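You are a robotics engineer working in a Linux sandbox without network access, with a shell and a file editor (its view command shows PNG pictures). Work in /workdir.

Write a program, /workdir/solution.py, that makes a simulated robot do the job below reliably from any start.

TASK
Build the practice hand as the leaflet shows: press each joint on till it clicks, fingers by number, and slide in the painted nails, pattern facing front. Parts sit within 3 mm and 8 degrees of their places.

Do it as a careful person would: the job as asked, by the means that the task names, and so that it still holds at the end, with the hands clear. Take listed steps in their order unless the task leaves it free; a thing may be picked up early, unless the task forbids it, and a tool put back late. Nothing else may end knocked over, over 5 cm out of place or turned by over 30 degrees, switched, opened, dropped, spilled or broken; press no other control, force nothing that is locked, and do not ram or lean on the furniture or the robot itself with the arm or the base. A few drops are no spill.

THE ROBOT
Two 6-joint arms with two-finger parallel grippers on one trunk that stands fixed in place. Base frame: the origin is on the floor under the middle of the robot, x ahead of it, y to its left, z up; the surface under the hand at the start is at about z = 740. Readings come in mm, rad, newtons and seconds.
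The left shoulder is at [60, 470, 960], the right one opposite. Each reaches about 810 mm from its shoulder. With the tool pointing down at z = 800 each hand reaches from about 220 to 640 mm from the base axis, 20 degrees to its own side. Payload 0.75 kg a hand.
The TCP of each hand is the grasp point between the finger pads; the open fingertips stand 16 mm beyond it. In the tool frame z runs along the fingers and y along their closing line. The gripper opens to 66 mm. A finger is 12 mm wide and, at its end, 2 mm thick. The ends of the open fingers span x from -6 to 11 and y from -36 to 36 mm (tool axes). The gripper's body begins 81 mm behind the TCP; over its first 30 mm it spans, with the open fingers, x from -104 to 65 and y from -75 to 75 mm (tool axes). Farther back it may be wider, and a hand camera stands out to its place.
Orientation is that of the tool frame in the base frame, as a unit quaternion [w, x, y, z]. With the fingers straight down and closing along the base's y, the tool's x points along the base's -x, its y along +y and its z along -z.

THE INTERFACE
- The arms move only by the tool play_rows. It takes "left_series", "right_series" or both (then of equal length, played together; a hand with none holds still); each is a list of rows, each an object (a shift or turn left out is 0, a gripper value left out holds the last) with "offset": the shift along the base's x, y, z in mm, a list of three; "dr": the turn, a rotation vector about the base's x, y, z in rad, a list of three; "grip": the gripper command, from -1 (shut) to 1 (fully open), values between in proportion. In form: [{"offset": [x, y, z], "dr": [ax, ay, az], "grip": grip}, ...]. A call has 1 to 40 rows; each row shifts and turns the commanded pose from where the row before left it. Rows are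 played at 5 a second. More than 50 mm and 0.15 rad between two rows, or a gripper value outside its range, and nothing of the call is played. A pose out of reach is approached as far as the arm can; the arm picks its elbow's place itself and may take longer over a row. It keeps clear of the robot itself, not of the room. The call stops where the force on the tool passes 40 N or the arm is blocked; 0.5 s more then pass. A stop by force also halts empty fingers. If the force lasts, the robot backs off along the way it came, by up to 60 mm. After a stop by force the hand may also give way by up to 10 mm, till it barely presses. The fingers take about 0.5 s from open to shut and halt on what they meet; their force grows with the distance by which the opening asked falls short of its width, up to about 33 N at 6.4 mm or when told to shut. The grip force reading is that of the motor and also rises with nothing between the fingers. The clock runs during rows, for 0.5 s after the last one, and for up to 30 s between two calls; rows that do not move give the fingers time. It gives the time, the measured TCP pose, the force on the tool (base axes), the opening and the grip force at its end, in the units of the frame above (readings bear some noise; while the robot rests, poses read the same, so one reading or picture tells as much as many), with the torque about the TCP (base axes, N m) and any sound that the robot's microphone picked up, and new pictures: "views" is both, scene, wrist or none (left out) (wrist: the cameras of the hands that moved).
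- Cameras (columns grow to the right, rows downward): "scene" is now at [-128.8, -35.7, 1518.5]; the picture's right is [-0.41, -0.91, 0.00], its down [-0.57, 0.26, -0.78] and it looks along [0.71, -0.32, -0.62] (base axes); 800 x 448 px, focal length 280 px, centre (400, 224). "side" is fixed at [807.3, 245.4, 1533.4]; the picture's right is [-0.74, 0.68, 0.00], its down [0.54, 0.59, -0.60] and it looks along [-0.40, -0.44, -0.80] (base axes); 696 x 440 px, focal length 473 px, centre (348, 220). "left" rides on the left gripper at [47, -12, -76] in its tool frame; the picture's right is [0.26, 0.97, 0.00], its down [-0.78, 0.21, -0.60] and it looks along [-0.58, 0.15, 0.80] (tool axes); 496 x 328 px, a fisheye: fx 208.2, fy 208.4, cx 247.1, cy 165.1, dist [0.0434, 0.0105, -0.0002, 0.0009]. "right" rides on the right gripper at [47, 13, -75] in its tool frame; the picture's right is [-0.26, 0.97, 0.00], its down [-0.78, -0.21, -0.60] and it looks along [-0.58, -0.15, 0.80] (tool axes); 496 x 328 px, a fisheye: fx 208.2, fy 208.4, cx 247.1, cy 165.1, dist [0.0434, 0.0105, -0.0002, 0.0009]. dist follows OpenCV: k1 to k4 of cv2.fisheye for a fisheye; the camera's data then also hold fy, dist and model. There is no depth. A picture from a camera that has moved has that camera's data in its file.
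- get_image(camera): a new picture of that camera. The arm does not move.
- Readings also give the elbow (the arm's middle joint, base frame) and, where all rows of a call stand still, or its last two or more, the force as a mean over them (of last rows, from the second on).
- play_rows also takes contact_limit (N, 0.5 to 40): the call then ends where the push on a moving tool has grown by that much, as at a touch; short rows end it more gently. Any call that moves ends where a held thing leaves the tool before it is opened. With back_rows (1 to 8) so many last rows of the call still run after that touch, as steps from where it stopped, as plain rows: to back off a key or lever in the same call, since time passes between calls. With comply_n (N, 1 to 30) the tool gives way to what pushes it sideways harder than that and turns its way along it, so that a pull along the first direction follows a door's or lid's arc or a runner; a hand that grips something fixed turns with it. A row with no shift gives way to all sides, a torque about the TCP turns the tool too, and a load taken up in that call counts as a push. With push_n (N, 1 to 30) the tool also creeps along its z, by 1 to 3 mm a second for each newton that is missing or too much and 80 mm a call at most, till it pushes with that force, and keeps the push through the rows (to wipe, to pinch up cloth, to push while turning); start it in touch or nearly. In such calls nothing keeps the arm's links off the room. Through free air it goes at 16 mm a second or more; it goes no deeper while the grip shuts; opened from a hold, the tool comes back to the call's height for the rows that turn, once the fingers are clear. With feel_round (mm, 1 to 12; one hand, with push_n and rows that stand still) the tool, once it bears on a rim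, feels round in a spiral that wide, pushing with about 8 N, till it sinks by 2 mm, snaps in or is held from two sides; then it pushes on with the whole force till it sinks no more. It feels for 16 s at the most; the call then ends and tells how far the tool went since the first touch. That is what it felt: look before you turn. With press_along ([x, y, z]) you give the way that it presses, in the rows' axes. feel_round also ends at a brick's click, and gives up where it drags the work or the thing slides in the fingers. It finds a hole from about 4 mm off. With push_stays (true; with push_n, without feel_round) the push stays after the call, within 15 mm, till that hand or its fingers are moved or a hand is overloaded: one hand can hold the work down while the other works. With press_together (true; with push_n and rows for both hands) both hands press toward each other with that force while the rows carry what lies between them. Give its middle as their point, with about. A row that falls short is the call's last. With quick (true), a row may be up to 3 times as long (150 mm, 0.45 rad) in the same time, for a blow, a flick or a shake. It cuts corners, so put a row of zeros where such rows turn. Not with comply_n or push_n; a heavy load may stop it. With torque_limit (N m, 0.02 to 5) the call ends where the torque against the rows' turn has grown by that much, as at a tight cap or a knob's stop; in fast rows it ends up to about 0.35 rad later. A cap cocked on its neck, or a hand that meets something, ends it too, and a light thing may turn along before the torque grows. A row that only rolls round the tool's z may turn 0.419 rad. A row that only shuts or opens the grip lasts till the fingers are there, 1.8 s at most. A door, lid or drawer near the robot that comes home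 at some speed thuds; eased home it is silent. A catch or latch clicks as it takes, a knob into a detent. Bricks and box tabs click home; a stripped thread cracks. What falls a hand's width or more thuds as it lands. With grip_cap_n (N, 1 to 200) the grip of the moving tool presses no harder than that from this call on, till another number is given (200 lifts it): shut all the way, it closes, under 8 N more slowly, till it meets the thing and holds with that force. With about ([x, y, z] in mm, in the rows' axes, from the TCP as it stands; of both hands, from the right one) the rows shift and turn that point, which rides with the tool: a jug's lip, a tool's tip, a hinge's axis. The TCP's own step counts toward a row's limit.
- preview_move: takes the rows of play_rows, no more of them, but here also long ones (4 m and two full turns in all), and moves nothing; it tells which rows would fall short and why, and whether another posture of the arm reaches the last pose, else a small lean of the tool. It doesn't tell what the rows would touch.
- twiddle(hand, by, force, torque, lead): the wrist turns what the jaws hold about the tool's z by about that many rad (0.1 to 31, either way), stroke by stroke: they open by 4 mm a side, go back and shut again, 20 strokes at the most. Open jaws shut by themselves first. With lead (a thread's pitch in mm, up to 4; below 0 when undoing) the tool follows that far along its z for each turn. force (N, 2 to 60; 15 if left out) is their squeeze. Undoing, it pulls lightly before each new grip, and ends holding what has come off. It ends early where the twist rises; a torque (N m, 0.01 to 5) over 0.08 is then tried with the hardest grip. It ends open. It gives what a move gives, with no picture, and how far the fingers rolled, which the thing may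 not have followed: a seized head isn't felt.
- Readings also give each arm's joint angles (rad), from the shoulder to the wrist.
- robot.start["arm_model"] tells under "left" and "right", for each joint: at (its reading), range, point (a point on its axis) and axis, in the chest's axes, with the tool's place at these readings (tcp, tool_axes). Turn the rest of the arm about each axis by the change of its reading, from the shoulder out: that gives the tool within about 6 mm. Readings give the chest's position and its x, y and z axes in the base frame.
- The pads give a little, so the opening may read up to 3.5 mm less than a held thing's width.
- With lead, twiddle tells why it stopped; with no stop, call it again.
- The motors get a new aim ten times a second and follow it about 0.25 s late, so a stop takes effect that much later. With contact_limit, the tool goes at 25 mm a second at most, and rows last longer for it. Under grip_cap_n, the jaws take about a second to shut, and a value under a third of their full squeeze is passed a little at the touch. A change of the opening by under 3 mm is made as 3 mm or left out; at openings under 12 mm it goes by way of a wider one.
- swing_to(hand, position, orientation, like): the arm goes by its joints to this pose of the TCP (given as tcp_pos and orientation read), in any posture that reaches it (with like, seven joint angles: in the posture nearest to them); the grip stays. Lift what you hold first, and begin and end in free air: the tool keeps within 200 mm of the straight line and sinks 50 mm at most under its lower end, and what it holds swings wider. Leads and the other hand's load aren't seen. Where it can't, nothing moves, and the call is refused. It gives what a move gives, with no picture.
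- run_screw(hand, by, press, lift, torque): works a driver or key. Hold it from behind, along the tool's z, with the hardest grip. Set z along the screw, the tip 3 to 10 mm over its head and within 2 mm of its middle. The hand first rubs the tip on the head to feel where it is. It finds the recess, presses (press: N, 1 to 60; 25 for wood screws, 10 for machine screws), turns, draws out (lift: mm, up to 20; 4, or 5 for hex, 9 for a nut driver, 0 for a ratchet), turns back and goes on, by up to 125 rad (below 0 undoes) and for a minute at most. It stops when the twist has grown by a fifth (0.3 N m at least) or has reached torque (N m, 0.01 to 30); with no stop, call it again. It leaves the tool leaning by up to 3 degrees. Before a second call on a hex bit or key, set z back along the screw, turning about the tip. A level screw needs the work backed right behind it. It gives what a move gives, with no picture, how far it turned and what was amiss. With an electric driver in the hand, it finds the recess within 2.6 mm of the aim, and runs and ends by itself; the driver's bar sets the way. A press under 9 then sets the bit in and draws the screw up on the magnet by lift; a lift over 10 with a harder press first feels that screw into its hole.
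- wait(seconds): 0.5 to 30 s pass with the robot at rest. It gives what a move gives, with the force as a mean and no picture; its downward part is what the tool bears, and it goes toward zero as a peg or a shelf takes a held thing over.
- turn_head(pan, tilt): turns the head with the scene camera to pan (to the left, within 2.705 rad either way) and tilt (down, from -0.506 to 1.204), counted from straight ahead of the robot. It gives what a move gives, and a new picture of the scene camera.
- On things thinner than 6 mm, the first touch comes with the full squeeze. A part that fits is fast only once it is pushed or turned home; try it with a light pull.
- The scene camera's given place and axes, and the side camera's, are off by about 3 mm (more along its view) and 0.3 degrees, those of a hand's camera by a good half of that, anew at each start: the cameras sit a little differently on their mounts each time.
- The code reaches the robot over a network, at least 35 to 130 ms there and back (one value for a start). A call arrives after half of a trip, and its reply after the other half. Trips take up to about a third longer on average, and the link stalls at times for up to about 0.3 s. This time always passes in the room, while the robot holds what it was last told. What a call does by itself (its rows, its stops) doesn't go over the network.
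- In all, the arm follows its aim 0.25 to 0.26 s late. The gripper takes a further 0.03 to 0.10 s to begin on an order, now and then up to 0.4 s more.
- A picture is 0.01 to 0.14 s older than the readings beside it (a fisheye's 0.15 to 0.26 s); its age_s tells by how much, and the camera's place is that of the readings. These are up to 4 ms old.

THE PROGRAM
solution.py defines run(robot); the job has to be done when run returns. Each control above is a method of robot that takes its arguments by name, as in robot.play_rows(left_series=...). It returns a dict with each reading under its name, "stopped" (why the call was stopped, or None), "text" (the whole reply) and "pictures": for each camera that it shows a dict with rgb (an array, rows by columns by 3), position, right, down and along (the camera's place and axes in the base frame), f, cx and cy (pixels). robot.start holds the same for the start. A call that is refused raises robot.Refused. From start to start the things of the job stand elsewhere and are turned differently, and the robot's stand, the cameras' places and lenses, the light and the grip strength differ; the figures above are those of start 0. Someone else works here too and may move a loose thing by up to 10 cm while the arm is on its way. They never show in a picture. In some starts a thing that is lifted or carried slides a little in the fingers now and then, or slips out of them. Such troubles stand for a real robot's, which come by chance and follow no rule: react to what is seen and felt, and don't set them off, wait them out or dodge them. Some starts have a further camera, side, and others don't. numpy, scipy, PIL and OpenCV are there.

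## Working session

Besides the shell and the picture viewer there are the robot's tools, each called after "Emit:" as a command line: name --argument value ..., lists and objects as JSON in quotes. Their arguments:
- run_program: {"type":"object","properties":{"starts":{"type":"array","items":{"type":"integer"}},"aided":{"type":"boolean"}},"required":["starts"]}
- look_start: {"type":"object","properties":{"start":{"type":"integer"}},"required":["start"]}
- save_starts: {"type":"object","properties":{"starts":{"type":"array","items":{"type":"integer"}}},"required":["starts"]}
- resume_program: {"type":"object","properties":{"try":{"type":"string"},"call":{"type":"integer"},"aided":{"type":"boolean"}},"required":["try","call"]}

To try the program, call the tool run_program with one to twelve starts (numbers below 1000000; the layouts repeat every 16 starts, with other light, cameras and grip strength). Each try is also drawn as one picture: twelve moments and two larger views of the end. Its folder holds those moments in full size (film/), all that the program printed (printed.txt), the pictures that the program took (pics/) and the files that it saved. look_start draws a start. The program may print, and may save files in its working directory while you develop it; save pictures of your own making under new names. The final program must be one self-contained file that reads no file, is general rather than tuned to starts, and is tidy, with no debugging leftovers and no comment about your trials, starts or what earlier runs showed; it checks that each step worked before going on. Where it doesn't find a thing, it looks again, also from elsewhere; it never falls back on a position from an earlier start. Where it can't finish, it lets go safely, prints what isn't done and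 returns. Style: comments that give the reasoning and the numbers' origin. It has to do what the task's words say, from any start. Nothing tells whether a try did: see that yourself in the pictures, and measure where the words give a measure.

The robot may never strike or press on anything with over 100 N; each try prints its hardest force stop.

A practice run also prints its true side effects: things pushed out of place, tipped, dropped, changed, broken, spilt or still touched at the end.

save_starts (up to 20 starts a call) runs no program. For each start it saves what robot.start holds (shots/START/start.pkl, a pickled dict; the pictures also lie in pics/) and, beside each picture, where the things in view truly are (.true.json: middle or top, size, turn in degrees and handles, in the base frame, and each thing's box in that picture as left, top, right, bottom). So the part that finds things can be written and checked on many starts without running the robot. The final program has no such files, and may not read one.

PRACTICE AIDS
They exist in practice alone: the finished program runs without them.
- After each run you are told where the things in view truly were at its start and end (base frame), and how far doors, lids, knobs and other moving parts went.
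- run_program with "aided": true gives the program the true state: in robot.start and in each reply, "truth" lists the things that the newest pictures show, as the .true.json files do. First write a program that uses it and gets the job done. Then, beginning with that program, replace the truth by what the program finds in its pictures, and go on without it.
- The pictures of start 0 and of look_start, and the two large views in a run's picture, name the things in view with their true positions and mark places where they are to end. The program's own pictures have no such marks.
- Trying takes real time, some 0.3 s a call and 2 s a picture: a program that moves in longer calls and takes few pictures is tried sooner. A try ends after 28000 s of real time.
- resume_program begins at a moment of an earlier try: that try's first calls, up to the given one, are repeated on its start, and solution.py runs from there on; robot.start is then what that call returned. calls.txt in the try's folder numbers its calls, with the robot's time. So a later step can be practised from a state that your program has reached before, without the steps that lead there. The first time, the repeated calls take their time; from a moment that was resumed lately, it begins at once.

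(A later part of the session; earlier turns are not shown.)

```bash
cd /workdir; cat src/f_parts.py
```

```text
# ---------------------------------------------------------------- parts and their grasps

PAD_MIDDLE = 3.5    # of the pointed pads, along the tool's x
JAW_ROOM = 9.       # the jaws open by so much more than a part's width
# pose: of the tool in the part's axes; risk: the cost of holding the part so; pressing: that of pressing it on so;
# makeshift: above 0, the cost of a grasp in which a lying part may turn, good only for moving it;
# pinch: 1 where the ends of the jaws are to rest on the ground.
GRASP = np.dtype([('pose', float, (4, 4))] + [(name, float) for name in (
    'width', 'opening', 'risk', 'pressing', 'makeshift', 'pinch')])
TILTS = (0, 15, 30, 37, 45, 52, 60, 75, 90, 105, 120, 135)
AROUND = np.arange(0, 360, 15)


def grasp_family(width, azimuths, tilts, heights, depths, x=0., risk=0.):
    """Grasps across a part's axis; depth is how far along the jaws the axis lies.

    Pressing wants the camera on the low side, where it sees the joint, and a deep, low, steep grip.
    """
    azimuth, tilt, roll, height, depth = grid(azimuths, tilts, (0, 180), heights, depths)
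    grasps = np.zeros(len(tilt), GRASP)
    grasps['pose'] = shift(x, 0, height) @ leaning(azimuth, tilt, roll) @ shift(-PAD_MIDDLE, 0, -depth)
    cost = ((tilt - 25) / 40) ** 2 + roll * tilt / 3000 + (depth - min(depths)) / 8 + (height - min(heights)) / 40
    grasps['pressing'] = np.where(tilt < 90, cost, np.inf)
    grasps['width'], grasps['opening'], grasps['risk'] = width, min(width + JAW_ROOM, OPEN), risk
    return grasps


def makeshift_grasps(part):
    """Grasps from above with the very ends of the jaws, to get a lying finger or tip out of a tight place."""
    across = grid((0, -15, 15, -30, 30, -45, 45), np.linspace(7, part.trunk - 7, 4), (0,))
    by_ends = grid((-70, 70, 90), (part.length / 2,), (-4, 0, 4))
    askew, along, aside = np.hstack([across, by_ends])
    k, flip, pitch, lean, room = grid(np.arange(len(askew)), (0, 180), np.arange(-60, 61, 10), (0, -12, 12), (JAW_ROOM, 5))
    askew, along, aside = rad(askew[k]), along[k], aside[k]
    pose = part.world()
    heading = np.arctan2(pose[Y, Z], pose[X, Z])
    tools = (shift(*(pose[:3, 3] + np.outer(along, pose[:3, Z])).T) @ turn(Z, heading + askew + rad(flip))
             @ turn(X, rad(lean)) @ shift(x=aside) @ leaning(0, pitch) @ shift(-PAD_MIDDLE, 0, -13))
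    sine, cosine = np.abs(np.sin(askew)), np.cos(askew) + 1e-3
    grasps = np.zeros(len(k), GRASP)
    grasps['pose'], grasps['pressing'] = inv(pose) @ tools, np.inf
    grasps['width'] = np.round(np.minimum((18 + 10 * sine) / cosine, part.length * sine + 18 * cosine))
    grasps['opening'] = grasps['width'] + room
    grasps['makeshift'] = (0.1 + sine + np.abs(aside) / 8 + (JAW_ROOM - room) / 4 + np.abs(lean) / 40
                           + np.abs(along - part.trunk / 2) / 40 + (pitch / 100) ** 2)
    return grasps[grasps['opening'] <= OPEN]


def pinches():
    """Grasps of a fallen nail by its edges or, just to move it, by its ends.

    It is only 2 mm high, so both jaws have to touch the ground; their ends are 12 mm wide.
    """
    face, spin, pitch = grid((-90, 90), (0, 90, 180, 270), (-32, -25, -18, -10, 0, 10, 18, 25, 32))
    by_ends = spin % 180 == 0
    grasps = np.zeros(len(face), GRASP)
    grasps['pose'] = (shift(z=np.where(by_ends, 19, 29)) @ turn(X, rad(face)) @ turn(Z, rad(spin)) @ shift(z=-0.9)
                      @ leaning(0, pitch) @ shift(-PAD_MIDDLE - 6 * np.sign(pitch), 0, -16))
    camera_high, downward = grasps['pose'][:, Z, X] > 0, -grasps['pose'][:, Z, Z]    # once the nail is upright
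    grasps['pressing'] = np.where(downward > 0.15, 1.5 * camera_high + 1 - downward, np.inf)
    grasps['width'], grasps['pinch'], grasps['risk'] = np.where(by_ends, 38, 12), 1, 1.5 + (pitch / 25) ** 4 / 2
    grasps['opening'] = grasps['width'] + JAW_ROOM
    return grasps


def shapes_of(kind, number):
    if kind in ('finger', 'nail'):
        return {'finger': finger_shapes, 'nail': nail_shapes}[kind](number)
    return {'cuff': cuff_shapes, 'palm': palm_shapes, 'tip': tip_shapes}[kind]()


@functools.lru_cache(None)
def grasps_of(kind, length):
    if kind == 'cuff':
        families = [grasp_family(41.3, (0, 180), TILTS, (13,), (8,)),
                    grasp_family(57.1, (90, 270), TILTS, (13,), (8,), risk=0.4)]
    elif kind == 'palm':
        families = [grasp_family(27.5, (0, 180), TILTS[:7], (68,), (4,), x, risk=abs(x) / 20) for x in (-25, 0, 25)]
    elif kind == 'nail':
        families = [grasp_family(2, (0, 180), TILTS[:8] + (68, 85), (32,), (10,)), pinches()]
    else:
        families = [grasp_family(18.3, AROUND, TILTS, (14, 20) if length < 40 else (14, 22, length - 18), (5, 11))]
    grasps = np.concatenate(families)
    if kind == 'tip':    # it is squarish, and may roll toward its flats unseen as the jaws shut
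        off_flats = np.abs(2 * grasps['pose'][:, X, Y] * grasps['pose'][:, Y, Y])
        grasps['pressing'] += 3 * off_flats
        grasps['risk'] += 0.4 * off_flats
    if kind == 'palm':    # the only part that is large enough to reach the hand or its camera
        hand = np.vstack([hand_points(OPEN)[1], (47, 0, -70)])
        solids = Frame(None, None, palm_shapes()).solids
        room = [min(solid.distance(apply(pose, hand)).min() for solid in solids) for pose in grasps['pose']]
        grasps = grasps[np.array(room) > 10]
    return grasps


class Part(Frame):
    """A part of the kit, wherever it is."""

    def __init__(self, kind, number=0):
        super().__init__(np.eye(4), None, shapes_of(kind, number))
        self.kind, self.number = kind, number
        self.name = kind + (' %d' % number if number else '')
        self.paint = {'cuff': 'green', 'nail': COLOUR.get(number)}.get(kind, 'skin')
        self.round = kind in ('finger', 'tip')
        self.length = max(solid.points[:, Z].max() for solid in self.solids)
        self.trunk = self.length - PEG_HEIGHT * (kind in ('finger', 'palm'))
        self.grasps = grasps_of(kind, self.length)
        self.grasp = None     # the one it is held by
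        self.shunned = []     # poses of the tool, in its axes, that have failed
        self.made_for = 0     # the finger that a tip has been felt to belong to
        self.refused = []     # the fingers that it has not fitted
        self.fetched = False
        self.troubles = 0     # since it was last taken
        self.last_seen = None

    def middle(self):
        return apply(self.world(), (0, 0, self.trunk / 2))

    def lying(self):
        return abs(self.world()[Z, Z]) < 0.7

    def settle(self):
        """A fallen nail's roll is hard to see; it is taken to have none, and to lie flat unless it is clearly propped up."""
        if self.kind == 'nail' and self.lying():
            across, front, along = self.pose[Z, :3]
            middle = shift(z=self.trunk / 2)
            flat = middle @ turn(X, np.arctan(along / front) * (abs(along) < 0.08)) @ inv(middle)
            self.pose = self.pose @ turn(Z, -np.arctan(across / front)) @ flat

    def in_jaws(self, pose):
        """What is known of its pose in the jaws: it can't move across them, and a flat nail can only swing."""
        askew = 1.2 if self.kind == 'nail' and not self.grasp['pinch'] else 4
        rolling = np.diag([0, 0, 0, 0, 0, rad(6) ** 2 * self.round])
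        return np.linalg.inv(np.linalg.inv(spread((1.5, 0.5, 1.5), (askew, 5, askew), pose)) + rolling)

    def revise_grasp(self):
        """If it has turned or slid in the jaws, that is its grasp from now on."""
        off = untwist(self.pose @ self.grasp['pose'][0])
        if norm(off[:3]) > 4 or norm(off[3:]) > rad(8):
            self.grasp['pose'], self.home = inv(self.pose), self.pose
            self.grasp['pressing'] += norm(off[:3]) / 5 + 3 * norm(off[3:]) if norm(off[3:]) < 0.5 else np.inf

    def rests(self):
        """How it can rest on a level top at the origin: standing, face down and face up."""
        lying = turn(X, np.pi / 2) @ shift(z=-self.trunk / 2)
        height = max(solid.points[:, Y].max() for solid in self.solids)
        return [np.eye(4), shift(z=height) @ lying, shift(z=height) @ turn(Y, np.pi) @ lying]

    def lookalikes(self):
        """Turns about its middle after which it looks much the same."""
        middle = shift(z=self.trunk / 2)
        turns = [turn(axis, np.pi) for axis in (Z, X, Y)]
        if self.round:
            turns += list(turn(Z, rad([-135, -90, -50, -25, 25, 50, 90, 135])))
        return [middle @ some @ inv(middle) for some in turns]


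def grips(arm, part, grasp):
    """Whether the shut jaws are as far apart as they would be with the part between them."""
    if grasp['makeshift'][0]:
        return arm.width > 12
    return max(0.3, grasp['width'][0] - 4) < arm.width < grasp['width'][0] + 4


# ---------------------------------------------------------------- choosing grasps

REGRASP = 2.5    # the cost of putting a part down and taking it anew


def holding_cost(arm, places, grasps, relief, coarse=False):
    """For each pose of a part and each grasp, the cost of taking or leaving it there: by joints and room."""
    upward = np.einsum('pi,gij->pgj', places[:, Z, :3], grasps['pose'][:, :3, :3])    # in the tool's axes
    unfit = (np.abs(places[:, Z, Z, None]) > 0.7) & (grasps['makeshift'] > 0)
    # Slanting jaws would tip a standing part, and past 17 degrees the lower one can't get under a lying one.
    place, grasp = np.nonzero((np.abs(upward[..., Y]) < 0.3) & (upward[..., Z] < -0.05) & ~unfit)
    costs = np.full(upward.shape[:2], np.inf)
    if len(place):
        tools = shift(z=2.5 * grasps['pinch'][grasp]) @ places[place] @ grasps['pose'][grasp]
        left = spare(arm.joints_for(tools))
        if not coarse:
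            left = np.minimum(left, spare(arm.joints_for(shift(z=45) @ tools)) + 0.05)
        for opening in np.unique(grasps['opening']):
            these = (left > 0) & (grasps['opening'][grasp] == opening)
            costs[place[these], grasp[these]] = (1.5 * np.clip(1 - left[these] / 0.25, 0, 1) ** 2
                                                 + relief.cost(tools[these], opening, coarse))
    return costs + 8 * upward[..., Y] ** 2 + grasps['risk']


def pressing_cost(arm, seat, grasps, relief):
    """The same for pressing a part on; a nearly straight elbow moves in jerks, and at such a wrist the force readings go wild."""
    costs = grasps['pressing'].copy()
    some = np.isfinite(costs)
    if some.any():
        q, above = (arm.joints_for(shift(z=up) @ seat @ grasps['pose'][some]) for up in (0, 35))
        costs[some] += (holding_cost(arm, seat[None], grasps[some], relief)[0] + 2 * np.clip(1.1 - q[:, 2], 0, 1)
                        + 4 * np.clip(0.85 - above[:, 2], 0, 1) + 4 * np.clip(0.6 - q[:, 4], 0, 1))
    return costs


def taking_cost(arms, part, grasps, relief):
    """For each arm and grasp, the cost of taking a part where it is."""
    costs = np.array([holding_cost(arm, part.world()[None], grasps, relief)[0] for arm in arms]) + grasps['makeshift']
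    if not part.lying():
        costs[:, grasps['pinch'] > 0] = np.inf
    for pose in part.shunned:
        off = untwist(inv(pose) @ grasps['pose'])
        costs += 1.5 * ((norm(off[:, :3], axis=1) < 20) & (norm(off[:, 3:], axis=1) < 0.35))
    return costs


def tightness(arms, part, relief):
    """The cost of the easiest way to get hold of a part."""
    cost = taking_cost(arms, part, part.grasps, relief).min()
    if cost > 1 and part.round and part.lying():
        cost = min(cost, taking_cost(arms, part, makeshift_grasps(part), relief).min())
    return cost


class Plan:
    """The cheapest way to bring a part to its seat, by way of the given resting poses, each with its toll, if need be.

    Unless it is due, the part is only brought as far as the first of these.
    """

    def __init__(self, arms, part, seat, rests, relief, due=True):
        self.arms, self.part, self.seat, self.relief, self.due = arms, part, seat, relief, due
        self.rests, self.tolls = np.reshape([pose for pose, _ in rests], (-1, 4, 4)), np.array([toll for _, toll in rests])
        self.pressing = np.array([pressing_cost(arm, seat, part.grasps, relief) for arm in arms])

    def resting_cost(self, arm, rests, grasps, coarse=False):
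        costs = holding_cost(arm, shift(z=2) @ rests, grasps, self.relief, coarse)
        if self.part.kind == 'nail':    # it has to be fitted into its upright rests
            for k in np.nonzero(rests[:, Z, Z] > 0.7)[0]:
                costs[k] = pressing_cost(arm, rests[k], grasps, self.relief)
        return costs

    def by_rests(self):
        """The cost from each resting pose on, and from each grasp by way of one; with up to three regrasps."""
        resting = np.array([self.resting_cost(arm, self.rests, self.part.grasps, True) for arm in self.arms])
        onward = np.inf
        taking = np.where((self.rests[:, Z, Z, None] > 0.7) & (self.part.grasps['pinch'] > 0), np.inf, resting)
        for _ in range(3):
            values = REGRASP + self.tolls + (taking + np.minimum(self.pressing, onward)[:, None]).min((0, 2))
            onward = (resting + values[:, None]).min(1, initial=np.inf)
        return values, onward

    def first_grasp(self):
        """Cost, arm and grasp for taking the part where it is."""
        grasps = self.part.grasps
        taking = taking_cost(self.arms, self.part, grasps, self.relief)
        total = taking + (self.pressing if self.due else np.inf)
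        if total.min() > REGRASP + 0.5:
            total = np.minimum(total, taking + self.by_rests[1])
        if total.min() > 2 * REGRASP + 1 and self.part.round and self.part.lying():
            makeshift = makeshift_grasps(self.part)
            taking = taking_cost(self.arms, self.part, makeshift, self.relief)
            grasps, total = np.r_[grasps, makeshift], np.c_[total, taking + 2 * REGRASP + 1]
        arm, grasp = np.unravel_index(total.argmin(), total.shape)
        return total.min(), self.arms[arm], grasps[grasp:grasp + 1].copy()

    def destination(self, arm, grasp):
        """Where to bring the part as it lies in the jaws: the seat, a resting pose or nowhere."""
        direct = pressing_cost(arm, self.seat, grasp, self.relief)[0] if self.due else np.inf
        if direct <= REGRASP + self.pressing.min() + 1 < np.inf:
            return self.seat
        rests, values = self.rests, np.minimum(self.by_rests[0], 50)
        total = self.resting_cost(arm, rests, grasp)[:, 0] + values
        if self.part.round and not np.isfinite(total).any():    # as a last resort it is laid down rolled to one side
            lying, rolls = np.abs(rests[:, Z, Z]) < 0.7, turn(Z, rad(np.arange(15, 180, 15)))
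            rests, values = (rests[lying, None] @ rolls).reshape(-1, 4, 4), np.repeat(values[lying], len(rolls))
            total = self.resting_cost(arm, rests, grasp)[:, 0] + values + 5 - 2 * np.abs(rests[:, Z, Y])
        least = total.min(initial=np.inf)
        if np.isfinite(min(direct, least)):
            return self.seat if direct <= least else rests[total.argmin()]
```

```bash
cd /workdir; cat src/g_finding.py src/h_bench.py
```

```text
# ---------------------------------------------------------------- finding things

TABLE = 740.    # from the robot's description


def find_board(view, board, stand):
    """Places the board where its four sides and its stand are darker inside than outside; tells if it fits there."""
    pitch = 5.
    x, y = grid(np.arange(150, 900, pitch), np.arange(-700, 700, pitch))
    pixels = view.pixels(np.c_[x, y, np.full(len(x), TABLE + BOARD_THICKNESS)]).astype(np.float32).reshape(150, -1, 2)
    light = np.log(10 + cv2.remap(view.image.mean(2), pixels, None, cv2.INTER_LINEAR, borderMode=cv2.BORDER_REPLICATE))
    u, v = grid(*[np.arange(-70, 71) * pitch] * 2)
    in_reach = (np.abs(x - 500) < 200) & (np.abs(y) < 300)    # of both hands
    best = (-np.inf,)
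    for yaw in rad(np.arange(-130, -49, 2.5)):
        along, across, _ = apply(turn(Z, -yaw), np.c_[u, v, 0 * u]).T
        rims = [(np.hypot(u, v) - 58, True)] + [rim for sign in (1, -1) for rim in (
            (sign * along - 300, np.abs(across) < 105), (sign * across - 105, np.abs(along) < 300))]
        score = 0
        for outside, span in rims:
            light_band, dark_band = (span & (np.abs(outside - middle) < 8) for middle in (8, -8))
            kernel = light_band / light_band.sum() - dark_band / dark_band.sum()
            score += np.minimum(cv2.filter2D(light, -1, kernel.reshape(141, 141)), 0.3).ravel() * in_reach
        best = max(best, (score.max(), x[score.argmax()], y[score.argmax()], yaw))
    board.pose = shift(best[1], best[2], TABLE + BOARD_THICKNESS) @ turn(Z, best[3])
    return Fit([view], [board, stand], {board: sliding(10, 5)}, (4, 3, 2)).share() > 0.55


class Sight(View):
    """A view that is kept to find things in: its camera and the jaws stay where they were."""
    STRIDE = 2    # px between the rays that tell what is hidden

    def __init__(self, view, fixtures, jaws, tints):
        vars(self).update(vars(view))
        self.frame = Frame(view.frame.world())
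        self.fixtures = self.bodies = fixtures + [Frame(jaw.world(), None, jaw.shapes) for jaw in jaws]
        self.size = self.image[::self.STRIDE, ::self.STRIDE].shape[:2]
        pixels = self.STRIDE * np.stack(grid(*map(np.arange, self.size))[::-1], 1).astype(float)
        self.beams = self.rays(pixels)
        self.depth, paint, _ = self.cast(self.beams)
        self.depth[~self.inside(pixels) | self.grown(paint == INK['robot'], 3)] = 0
        # The board's own colour tells the tint of light and camera; tints holds that of its first pictures.
        self.hue = hue_of(cv2.GaussianBlur(self.image, (0, 0), 0.8))
        on_board = self.hue[::self.STRIDE, ::self.STRIDE].reshape(-1, 2)[(paint == INK['board']) & (self.depth > 0)]
        if len(tints) < 5 and len(on_board) > 300:
            tints.append(np.median(on_board, axis=0) - HUES['board'])
        self.tint = np.median(tints, axis=0) if tints else self.tint
        self.hue -= self.tint

    def grown(self, mask, by):
        return cv2.dilate(np.uint8(mask).reshape(self.size), np.ones((2 * by + 1,) * 2)).ravel() > 0

    def covered(self, bodies):
        return self.grown(self.cast(self.beams, bodies)[2] >= 0, 1)

    def sample(self, points):
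        """For points in space: the hue seen there, the ray's number and a weight, which is 0 where hidden."""
        local = apply(inv(self.frame.world()), points)
        distance = norm(local, axis=1)
        column, row = np.clip(np.round(self.project(local)), 0, np.array(self.image.shape[1::-1]) - 1).astype(int).T
        beam = row // self.STRIDE * self.size[1] + column // self.STRIDE
        weight = (self.depth[beam] > distance - 3) * (local[:, Z] > 0) * np.minimum(self.focal[0] / distance, 1)
        return self.hue[row, column], beam, weight.astype(np.float32)


def ground(board, places):
    """The height of board or table at some places."""
    local = apply(inv(board.world()), np.c_[places, np.zeros(len(places))])
    return TABLE + BOARD_THICKNESS * (np.abs(local[:, :2]) < (300, 105)).all(1)


def clutter(sights, board, parts):
    """The height of what else stands on the table, for the cells of a relief.

    A column rises till some sight looks through it at something with about the table's hue.
    """
    places = Relief.places().reshape(Relief.SIZE + (2,))[2::5, 2::5]
    size, places = places.shape[:2], places.reshape(-1, 2)
    plain = []
    for sight in sights:
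        hues = cv2.blur(sight.hue, (3, 3))[::sight.STRIDE, ::sight.STRIDE]
        coloured = sight.grown(norm(hues - HUES['table'], axis=2) > 0.11, 1)    # where two colours meet, they blend to grey
        plain.append(~coloured & ~sight.covered(parts))
    off_kit = np.min([norm(places - part.middle()[:2], axis=1) - part.length / 2 for part in parts], 0)
    rising, tops = np.nonzero((ground(board, places) == TABLE) & (off_kit > 12))[0], np.full(len(places), TABLE)
    for z in TABLE + np.arange(4, 115, 6):
        samples = [sight.sample(np.c_[places[rising], np.full(len(rising), z)]) for sight in sights]
        rising = rising[sum(weight * mask[beam] for (_, beam, weight), mask in zip(samples, plain)) < 0.45]
        tops[rising] = z + 8
    tops = cv2.morphologyEx(tops.reshape(size), cv2.MORPH_OPEN, np.ones((3, 3)))
    return np.kron(cv2.dilate(tops, np.ones((3, 3))), np.ones((5, 5)))


def nails_in_rack(sights, board):
    """The number of the nail in each slot, by colour; the one without a colour is the thumb's."""
    x, z = grid((-3, 0, 3), (18, 24, 30))
    votes = np.zeros((len(RACK_SLOTS), 6))
    for sight, (k, slot) in itertools.product(sights, enumerate(RACK_SLOTS)):
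        hues, _, weight = sight.sample(apply(board.world(), np.c_[x, 0 * x, z] + slot))
        votes[k, 2:] += [weight @ shows(hues, HUES[COLOUR[n]]) for n in (2, 3, 4, 5)]
    return max(itertools.permutations(COLOUR), key=lambda order: votes[range(5), order].sum())


def leeway(pose, mm, degrees, propped):
    """What is known of a resting part; a lying one may be propped up on something by so many mm."""
    if abs(pose[Z, Z]) > 0.7:
        return spread((mm, mm, 0.5), (1, 1, degrees), pose)
    return spread((mm, mm, propped), degrees, pose)


def holder_under(board, place):
    """The pose of the keyed holder that is at a place, if there is one."""
    return next((pose for pose in board.world() @ shift(*np.transpose(HOLDERS)) if norm(pose[:3, 3] - place) < 5), None)


def fit_guess(views, part, pose, prior, reaches=(6, 4, 3, 2), search=0):
    """Fits a part from a guess. The camera of a kept sight may be a millimetre off, which mustn't count against it."""
    part.pose = pose
    cameras = {view.frame: view.frame.pose for view in views if isinstance(view, Sight)}
    fit = Fit(views, [part], {part: prior, **dict.fromkeys(cameras, spread(0.7, 0.01))}, reaches, search)
    for camera, was in cameras.items():
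        camera.pose = was
    return fit


class Search:
    """Looks for loose parts of one paint: first where all sights agree on its colour, then by their outlines."""
    CELL, YAWS = 2., rad(np.arange(0, 360, 10))
    LEVELS, SWELL = (8., 24., 40.), 0    # heights over the ground at which colours are compared; mm added to a part
    DEMANDS = 0.7, 0.55                  # labels and pegs break up the paint, so less is asked in the end

    def __init__(self, sights, board, stand, known, paint):
        self.sights, self.board, self.known, self.paint = sights, board, list(known), paint
        axes = np.arange(230, 800, self.CELL), np.arange(-520, 420, self.CELL)    # the table within reach
        self.size, self.places = tuple(map(len, axes)), np.stack(grid(*axes), 1)
        self.ground = self.heights(stand)
        points = np.vstack([np.c_[self.places, self.ground + level] for level in self.LEVELS])
        self.samples = [self.sample(sight, points) for sight in sights]
        self.spent = np.zeros(len(points), bool)
        self.explain(self.known)

    def heights(self, stand):
        return ground(self.board, self.places) + 17 * (norm(self.places - stand.world()[:2, 3], axis=1) < 55)

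    def sample(self, sight, points):
        hues, beam, weight = sight.sample(points)
        return shows(hues, HUES[self.paint]), beam, weight

    def explain(self, parts):
        """What these parts cover in the pictures says nothing about others."""
        for sight, (_, beam, weight) in zip(self.sights, self.samples):
            weight[sight.covered(parts)[beam]] = 0

    def stencil(self, part, pose):
        """The cells that a resting part fills, level by level."""
        steps = np.arange(-(part.length // 4 + 22), part.length // 4 + 23) * self.CELL
        z, x, y = grid(self.LEVELS, steps, steps)
        points = apply(inv(pose), np.c_[x, y, z])
        filled = np.zeros(len(points), bool)
        for solid in part.solids:
            near = np.nonzero(norm(points - solid.middle, axis=1) < solid.radius)[0]
            filled[near] |= (solid.distance(points[near]) < self.SWELL) & (solid.paint == part.solids[0].paint)
        return filled.reshape(len(self.LEVELS), len(steps), -1).astype(np.float32)

    def guesses(self, stencils, demand):
        """Parts and poses whose stencils fit the best spot about equally well.

        A cell counts for a part where more than the share demand of the sights shows the paint.
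        """
        agreed = sum(weight * (shown - demand) for shown, _, weight in self.samples) / (
            sum(weight for _, _, weight in self.samples) + 0.5)
        agreed = np.where(self.spent, -0.3, agreed).astype(np.float32).reshape((-1,) + self.size)
        scores = np.array([sum(cv2.filter2D(layer, -1, cells, borderType=cv2.BORDER_CONSTANT)
                               for layer, cells in zip(agreed, stencil) if cells.any()).ravel() / np.sqrt(stencil.sum())
                           for _, _, _, stencil in stencils])
        spot = self.places[scores.max(0).argmax()]
        near = np.nonzero(norm(self.places - spot, axis=1) < 12)[0]
        scores, best = scores[:, near], {}
        for (part, rest, yaw, _), row in zip(stencils, scores):
            if row.max() > max(0.8, 0.75 * scores.max(), best.get((part, rest), (0,))[0]):
                best[part, rest] = row.max(), near[row.argmax()], yaw
        return spot, [(part, rest, cell, yaw) for (part, rest), (_, cell, yaw) in best.items()]

    def poses(self, part, rest, cell, yaw):
        """A blob doesn't tell which way round a part is, unless it stands on a keyed holder."""
        at = shift(*self.places[cell], self.ground[cell])
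        if rest:
            return [at @ turn(Z, yaw + half) @ pose for half in (0, np.pi) for pose in part.rests()[1:]]
        if not part.round:
            return [at @ turn(Z, yaw + half) for half in (0, np.pi)]
        holder = holder_under(self.board, at[:3, 3])
        return at @ turn(Z, self.YAWS[::4]) if holder is None else [holder]

    def judge(self, part, pose):
        """Fits a guess to the nearest sights; its merit is the outline that is found less that which isn't."""
        part.parent, part.pose = None, pose
        for sight in self.sights:
            sight.bodies = sight.fixtures + self.known + [part]
        clear = [-sight.sample(part.middle()[None] + 3 * UP)[2][0] for sight in self.sights]
        sights = [self.sights[k] for k in np.argsort(clear)[:7]]
        degrees = 8 if holder_under(self.board, pose[:3, 3]) is None else 2
        fit = fit_guess(sights, part, pose, leeway(pose, 3, degrees, 1.5), (5, 3, 2))
        return fit.merit(), fit.share(), part.pose

    def find(self, wanted):
        """Gives poses to the wanted parts that it finds and returns these."""
        wanted, found = list(wanted), []
        stencils = {part.name: [(rest, yaw, self.stencil(part, turn(Z, yaw) @ part.rests()[rest])) for rest in (0, 1)
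                                for yaw in self.YAWS[:36 if part.kind == 'palm' else 18 if rest or not part.round else 1]]
                    for part in {part.name: part for part in wanted}.values()}
        for demand in np.repeat(self.DEMANDS, (len(wanted) + 1, 4)):
            if not wanted:
                break
            spot, guesses = self.guesses([(part, *entry) for part in {part.name: part for part in wanted}.values()
                                          for entry in stencils[part.name]], demand)
            if not guesses:
                continue
            judged = sorted(((*self.judge(part, pose), part) for part, *guess in guesses
                             for pose in self.poses(part, *guess)), key=lambda entry: -entry[0])
            merit, share, pose, part = judged[0]
            if part.round and abs(pose[Z, Z]) < 0.7:    # it may lie rolled to one side, though it seldom does
                judged += [(*self.judge(part, pose @ turn(Z, roll)), part) for roll in rad([-135, -90, -45, 45, 90, 135])]
                # Face up, it would show its label or slot; so in doubt it is face down.
                _, share, pose, part = max(judged, key=lambda entry: entry[0] + max(22 * entry[2][Z, Y], -8 * entry[2][Z, Y]))
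            self.told(spot, sorted(judged, key=lambda entry: -entry[0] - 15 * abs(entry[2][Z, Y])))
            if share > 0.55:
                part.pose = pose
                wanted.remove(part)
                found.append(part)
                self.known.append(part)
                self.explain([part])
            self.spent |= np.tile(norm(self.places - spot, axis=1) < (10 if share > 0.35 else 30), len(self.LEVELS))
        return found

    def told(self, spot, judged): pass    # DEV


class NailSearch(Search):
    """The same for a nail: it lies flat, perhaps on the rack, unless it has dropped into a slot."""
    LEVELS, SWELL, DEMANDS = (1.,), 1., (0.45, 0.25)    # pattern and gloss hide much of its colour

    def off_rack(self):
        local = apply(inv(self.board.world()), np.c_[self.places, np.zeros(len(self.places))])
        return (np.abs(local[:, :2] - (190, 63)) - (97, 10)).max(1)

    def heights(self, stand):
        return super().heights(stand) + 11.6 * (self.off_rack() < 0)

    def sample(self, sight, points):
        if self.paint in HUES:
            return super().sample(sight, points)
        # The thumb's nail has no colour, but it is lighter than anything round it except the rack.
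        hues, beam, weight = sight.sample(points)
        light = np.uint8(sight.image[::sight.STRIDE, ::sight.STRIDE].mean(2))
        lighter = (light > 1.08 * cv2.medianBlur(light, 21)).ravel()[beam]
        return lighter & (norm(hues, axis=1) < 0.12) & (self.off_rack() > 4), beam, weight

    def find(self, wanted):
        (nail,), last = wanted, wanted[0].pose
        slots = [self.board.pose @ shift(*slot) for slot in RACK_SLOTS] + [
            part.world() @ POCKET for part in self.known if part.kind == 'tip' and part.parent]
        for slot in slots:
            if norm(slot[:3, 3] - last[:3, 3]) < 35:
                merit, share, _ = self.judge(nail, slot @ turn(Z, np.pi * (slot[:3, Y] @ last[:3, Y] < 0)))
                if share > 0.6 and merit > 20:
                    return wanted
        for solid in nail.solids:    # lying, the grey one catches the light
            solid.paint = INK[nail.paint.replace('grey', 'white')]
        if self.paint not in HUES:    # much else is light, and it can't have got far
            self.spent |= norm(self.places - last[:2, 3], axis=1) > 180
        found = super().find(wanted)
        nail.pose = nail.pose if found else last
        return found


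# ---------------------------------------------------------------- what is on the bench

def note(*things):    # DEV
    print(' ', *[t if isinstance(t, str) else np.round(np.array(t) * ([1, 1, 1, 57.3, 57.3, 57.3] if np.size(t) == 6 else 1), 1) for t in things])    # DEV


def describe(M):    # DEV
    z = M[:3, 2]    # DEV
    return 'az%d t%d%s%s' % (np.degrees(np.arctan2(z[1], z[0])), np.degrees(np.arccos(np.clip(-z[2], -1, 1))) + .5, 'H' if M[2, 0] > 0.05 else '', 's' if abs(M[2, 1]) > .1 else '')    # DEV


FOUND = 0.55    # a thing is where it is thought to be if this share of its outline lies on edges


class Bench:
    """The arms, the kit and what else stands near it, as far as they have been seen."""

    def __init__(self, robot):
        self.robot = robot
        self.arms = [Arm(robot, hand) for hand in SIDE]
        self.board = Frame(np.eye(4), None, board_shapes())
        self.stand = Frame(np.eye(4), self.board, stand_shapes())
        self.parts = []
        self.missing = [Part('cuff'), Part('palm')] + [part for n in COLOUR for part in (
            Part('finger', n), Part('tip'), Part('nail', n))]
        self.clutter = TABLE + 110    # till it has been seen, the table is taken to be as high as the palm
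        self.board_found = False
        self.lay_floor()

    def lay_floor(self):
        """The heights of everything but the kit."""
        places = Relief.places()
        floor = np.maximum(ground(self.board, places), np.ravel(self.clutter))
        floor[places[:, X] < 175] = 893          # the robot's own platform
        floor[np.abs(places[:, Y]) > 590] = 1500    # the hands stay within the robot's width
        if self.board_found:
            # The leaflet leans back somewhere behind the board; there is room there only about the parts that were found.
            aside, behind, _ = apply(inv(self.board.pose), np.c_[places, floor]).T
            foot = 150.
            for x, y, _ in (apply(inv(self.board.pose), part.middle()) for part in self.parts):
                foot = np.maximum(foot, y + 24 - 0.15 * np.abs(aside - x))
            floor = np.maximum(floor, TABLE + 2.5 * (behind - foot))
        self.floor = floor.reshape(Relief.SIZE)

    def held(self, arm):
        return next((part for part in self.parts if part.parent is arm.tool), None)

    def loose(self):
        return [part for part in self.parts if part.parent is None]

    def assembly(self):
        """The stand and what is fast on it; cuff and nails have too much play to tell its pose."""
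        return [self.stand] + [part for part in self.parts if self.stand in part.chain() and part.kind not in ('cuff', 'nail')]

    def landmarks(self):
        return [self.board] + self.assembly()

    def other(self, arm):
        return self.arms[arm is self.arms[0]]

    def lose(self, part):
        part.attach(None)
        part.home, part.last_seen = None, part.middle()
        self.parts.remove(part)
        self.missing.append(part)

    def relief(self, without=(), clouds=()):
        """All that is on the bench but for some parts, and any further clouds of points."""
        bodies = [body for body in [self.board, self.stand] + self.parts if body not in without and self.board_found]
        return Relief(self.floor, [apply(body.world(), body.cloud(1.2)) for body in bodies] + list(clouds))

    def view(self, arm):
        bodies = [self.board, self.stand] + self.parts + arm.jaws + self.other(arm).jaws
        return View(arm.picture(), arm.camera, bodies, arm.tints)

    def sight(self, view, tints):
        return Sight(view, [self.board, self.stand], [jaw for arm in self.arms for jaw in arm.jaws], tints)

    def stand_may_slide(self, mm):
        """The stand is round, so pictures tell little of its turn till the palm is on."""
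        return sliding(mm, mm if self.assembly()[1:] else mm / 15)

    def fit_tool(self, arm, view, stand_within):
        known = len(arm.sightings)
        if known:
            free = {arm.tool: spread(6, 2) if known < 6 else spread(1.5, 0.5), self.stand: self.stand_may_slide(stand_within)}
            return Fit([view], self.landmarks(), free, *(((8, 5, 3, 2), 16) if known < 6 else ((6, 4, 3, 2), 0)))
        # Before its first picture the wrist may be some 4 degrees off, more than one fit can find.
        fits = []
        for roll, spin in ((0, 0), (1, 0), (-1, 0), (0, 1), (0, -1), (1, -1), (-1, 1)):
            arm.tool.pose = arm.pose_at(arm.q + [0, 0, 0, 0.07 * roll, 0, 0.07 * spin])
            fits.append((Fit([view], self.landmarks(), {arm.tool: spread(12, 4)}, (10, 6, 4, 2), 30), arm.tool.pose))
            if fits[-1][0].share() > 0.8:
                break
        fit, arm.tool.pose = max(fits, key=lambda pair: pair[0].hits.sum())
        return fit

    def follow_stand(self, view):
        """Looks for a stand that has slid farther than a fit reaches; tells if it was found."""
        before, found = self.stand.pose, []
        for x, y in sorted(zip(*grid(*[np.arange(-100, 101, 25)] * 2)), key=lambda offset: norm(offset)):
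            self.stand.pose = before @ shift(x, y)
            fit = Fit([view], self.assembly(), {self.stand: sliding(15, 10)}, (8, 5, 3, 2), 20)
            if fit.share() > FOUND and fit.hits.sum() > 40:
                found.append((fit.merit(), self.stand.pose))
                if fit.share() > 0.7:
                    break
        self.stand.pose = max(found, key=lambda pair: pair[0])[1] if found else before
        return bool(found)

    def look(self, arm, stand_within=0.5):
        """Takes a picture and fits the tool's pose to it, and that of the stand, which may have slid."""
        view, tool, stand = self.view(arm), arm.tool.pose, self.stand.pose
        fit = self.fit_tool(arm, view, stand_within)
        if len(arm.sightings) >= 6 and fit.hits[1:].sum() < 0.4 * fit.tried[1:].sum() - 15:
            arm.tool.pose, self.stand.pose = tool, stand
            note('stand?', fit.hits, fit.tried)    # DEV
            fit = self.fit_tool(arm, view, 3 if self.follow_stand(view) else stand_within)
        self.seen(arm, view, fit, tool)    # DEV
        if fit.share() > 0.5:
            arm.learn(fit.information(arm.tool))
        else:
            arm.tool.pose = tool
        return view

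    def locate(self, views, part, prior, search=0, turns=()):
        """Fits a part to views, also after each of some turns in its own axes; it stays as it was unless it is found."""
        before, home, fits = part.pose, part.home, []

        def attempt(pose, back):
            part.home = None if fits else home
            fit = fit_guess(views, part, pose, prior(pose), search=search)
            # The farther a guess has turned, the more clearly it has to be better; a held part seldom turns at all.
            turned = min(1, norm(untwist(inv(before) @ part.pose)[3:]) / (np.pi / 2 if home is None else 0.5))
            fits.append((fit.merit() - turned * (10 + 0.2 * fit.tried.sum()) - 2 * bool(fits), fit, part.pose, back))
            return max(fits, key=lambda entry: entry[0])[1:]

        fit, pose, back = attempt(before, None)
        hidden = fit.tried.sum() < 10 + 60 * min(fit.share(), 0.25)    # too little of it is in view to doubt it
        for some in () if hidden else turns:
            fit, pose, back = attempt(before @ some, inv(some))
        if back is not None:    # that guess may only have had more luck in finding the place
            fit, pose, _ = attempt(pose @ back, None)
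        found = fit.share() >= FOUND
        part.pose = pose    # DEV
        self.located(views, part, fits, fit, before)    # DEV
        part.pose = pose if found else before
        part.home = pose if found and home is not None and fit is not fits[0][1] else home
        return found or hidden

    def locate_resting(self, view, part, earlier=()):
        """Which way round the part is, is judged with earlier sights of it; where it is, by the view alone."""
        def prior(pose):
            if part.kind == 'nail' and not part.lying():
                return leeway(pose, 2, 1, 0.4)
            if not part.round or holder_under(self.board, pose[:3, 3]) is not None:
                return leeway(pose, 2, 3 if part.round else 5, 0.4)
            return leeway(pose, 2, 8 if abs(pose[Z, Z]) < 0.7 else 20, 0.4)

        turns = part.lookalikes() if part.round else ()
        if earlier and turns:
            for sight in earlier:
                sight.bodies = sight.fixtures + self.parts
            self.locate([view, *earlier], part, prior, 12, turns)
        found = self.locate([view], part, prior, 12, () if earlier else turns)
        part.settle()
        return found

    def locate_load(self, views, part, doubt=False):
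        """Fits how the part lies in the jaws; it may have slid along them, swung between them or been set square."""
        if self.locate(views, part, part.in_jaws, 0, part.lookalikes() if doubt and part.round else ()):
            return True
        turns = list(turn(Y, rad([-45, -30, -15, 15, 30, 45])))
        if part.grasp['makeshift']:
            turns += list(turn(Z, rad([-45, -30, -15, 15, 30, 45])))
        pads = inv(part.pose) @ shift(PAD_MIDDLE, 0, 12 if part.grasp['makeshift'] else 8)
        return self.locate(views, part, lambda pose: spread((5, 0.5, 5), (4, 10, 6), pose), 24, pads @ turns @ inv(pads))

    def check_loose(self, sight):
        """Gives up the loose parts whose colour is missing where they should be in plain view."""
        for part in self.loose():
            if part.kind != 'nail':
                points = apply(part.world(), part.solids[0].cloud(8) * 0.6 + 0.4 * part.solids[0].middle)
                hues, _, weight = sight.sample(points)
                owner = sight.cast(unit(apply(inv(sight.frame.world()), points)), self.parts)[2]
                plain = (weight > 0.6) & (owner == self.parts.index(part))
                if plain.mean() > 0.6 and shows(hues[plain], HUES[part.paint]).mean() < 0.15:
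                    note('gone', part.name, part.middle())    # DEV
                    self.lose(part)

    def seen(self, *a): pass    # DEV
    def located(self, *a): pass    # DEV
    def checkpoint(self, *a): pass    # DEV
```

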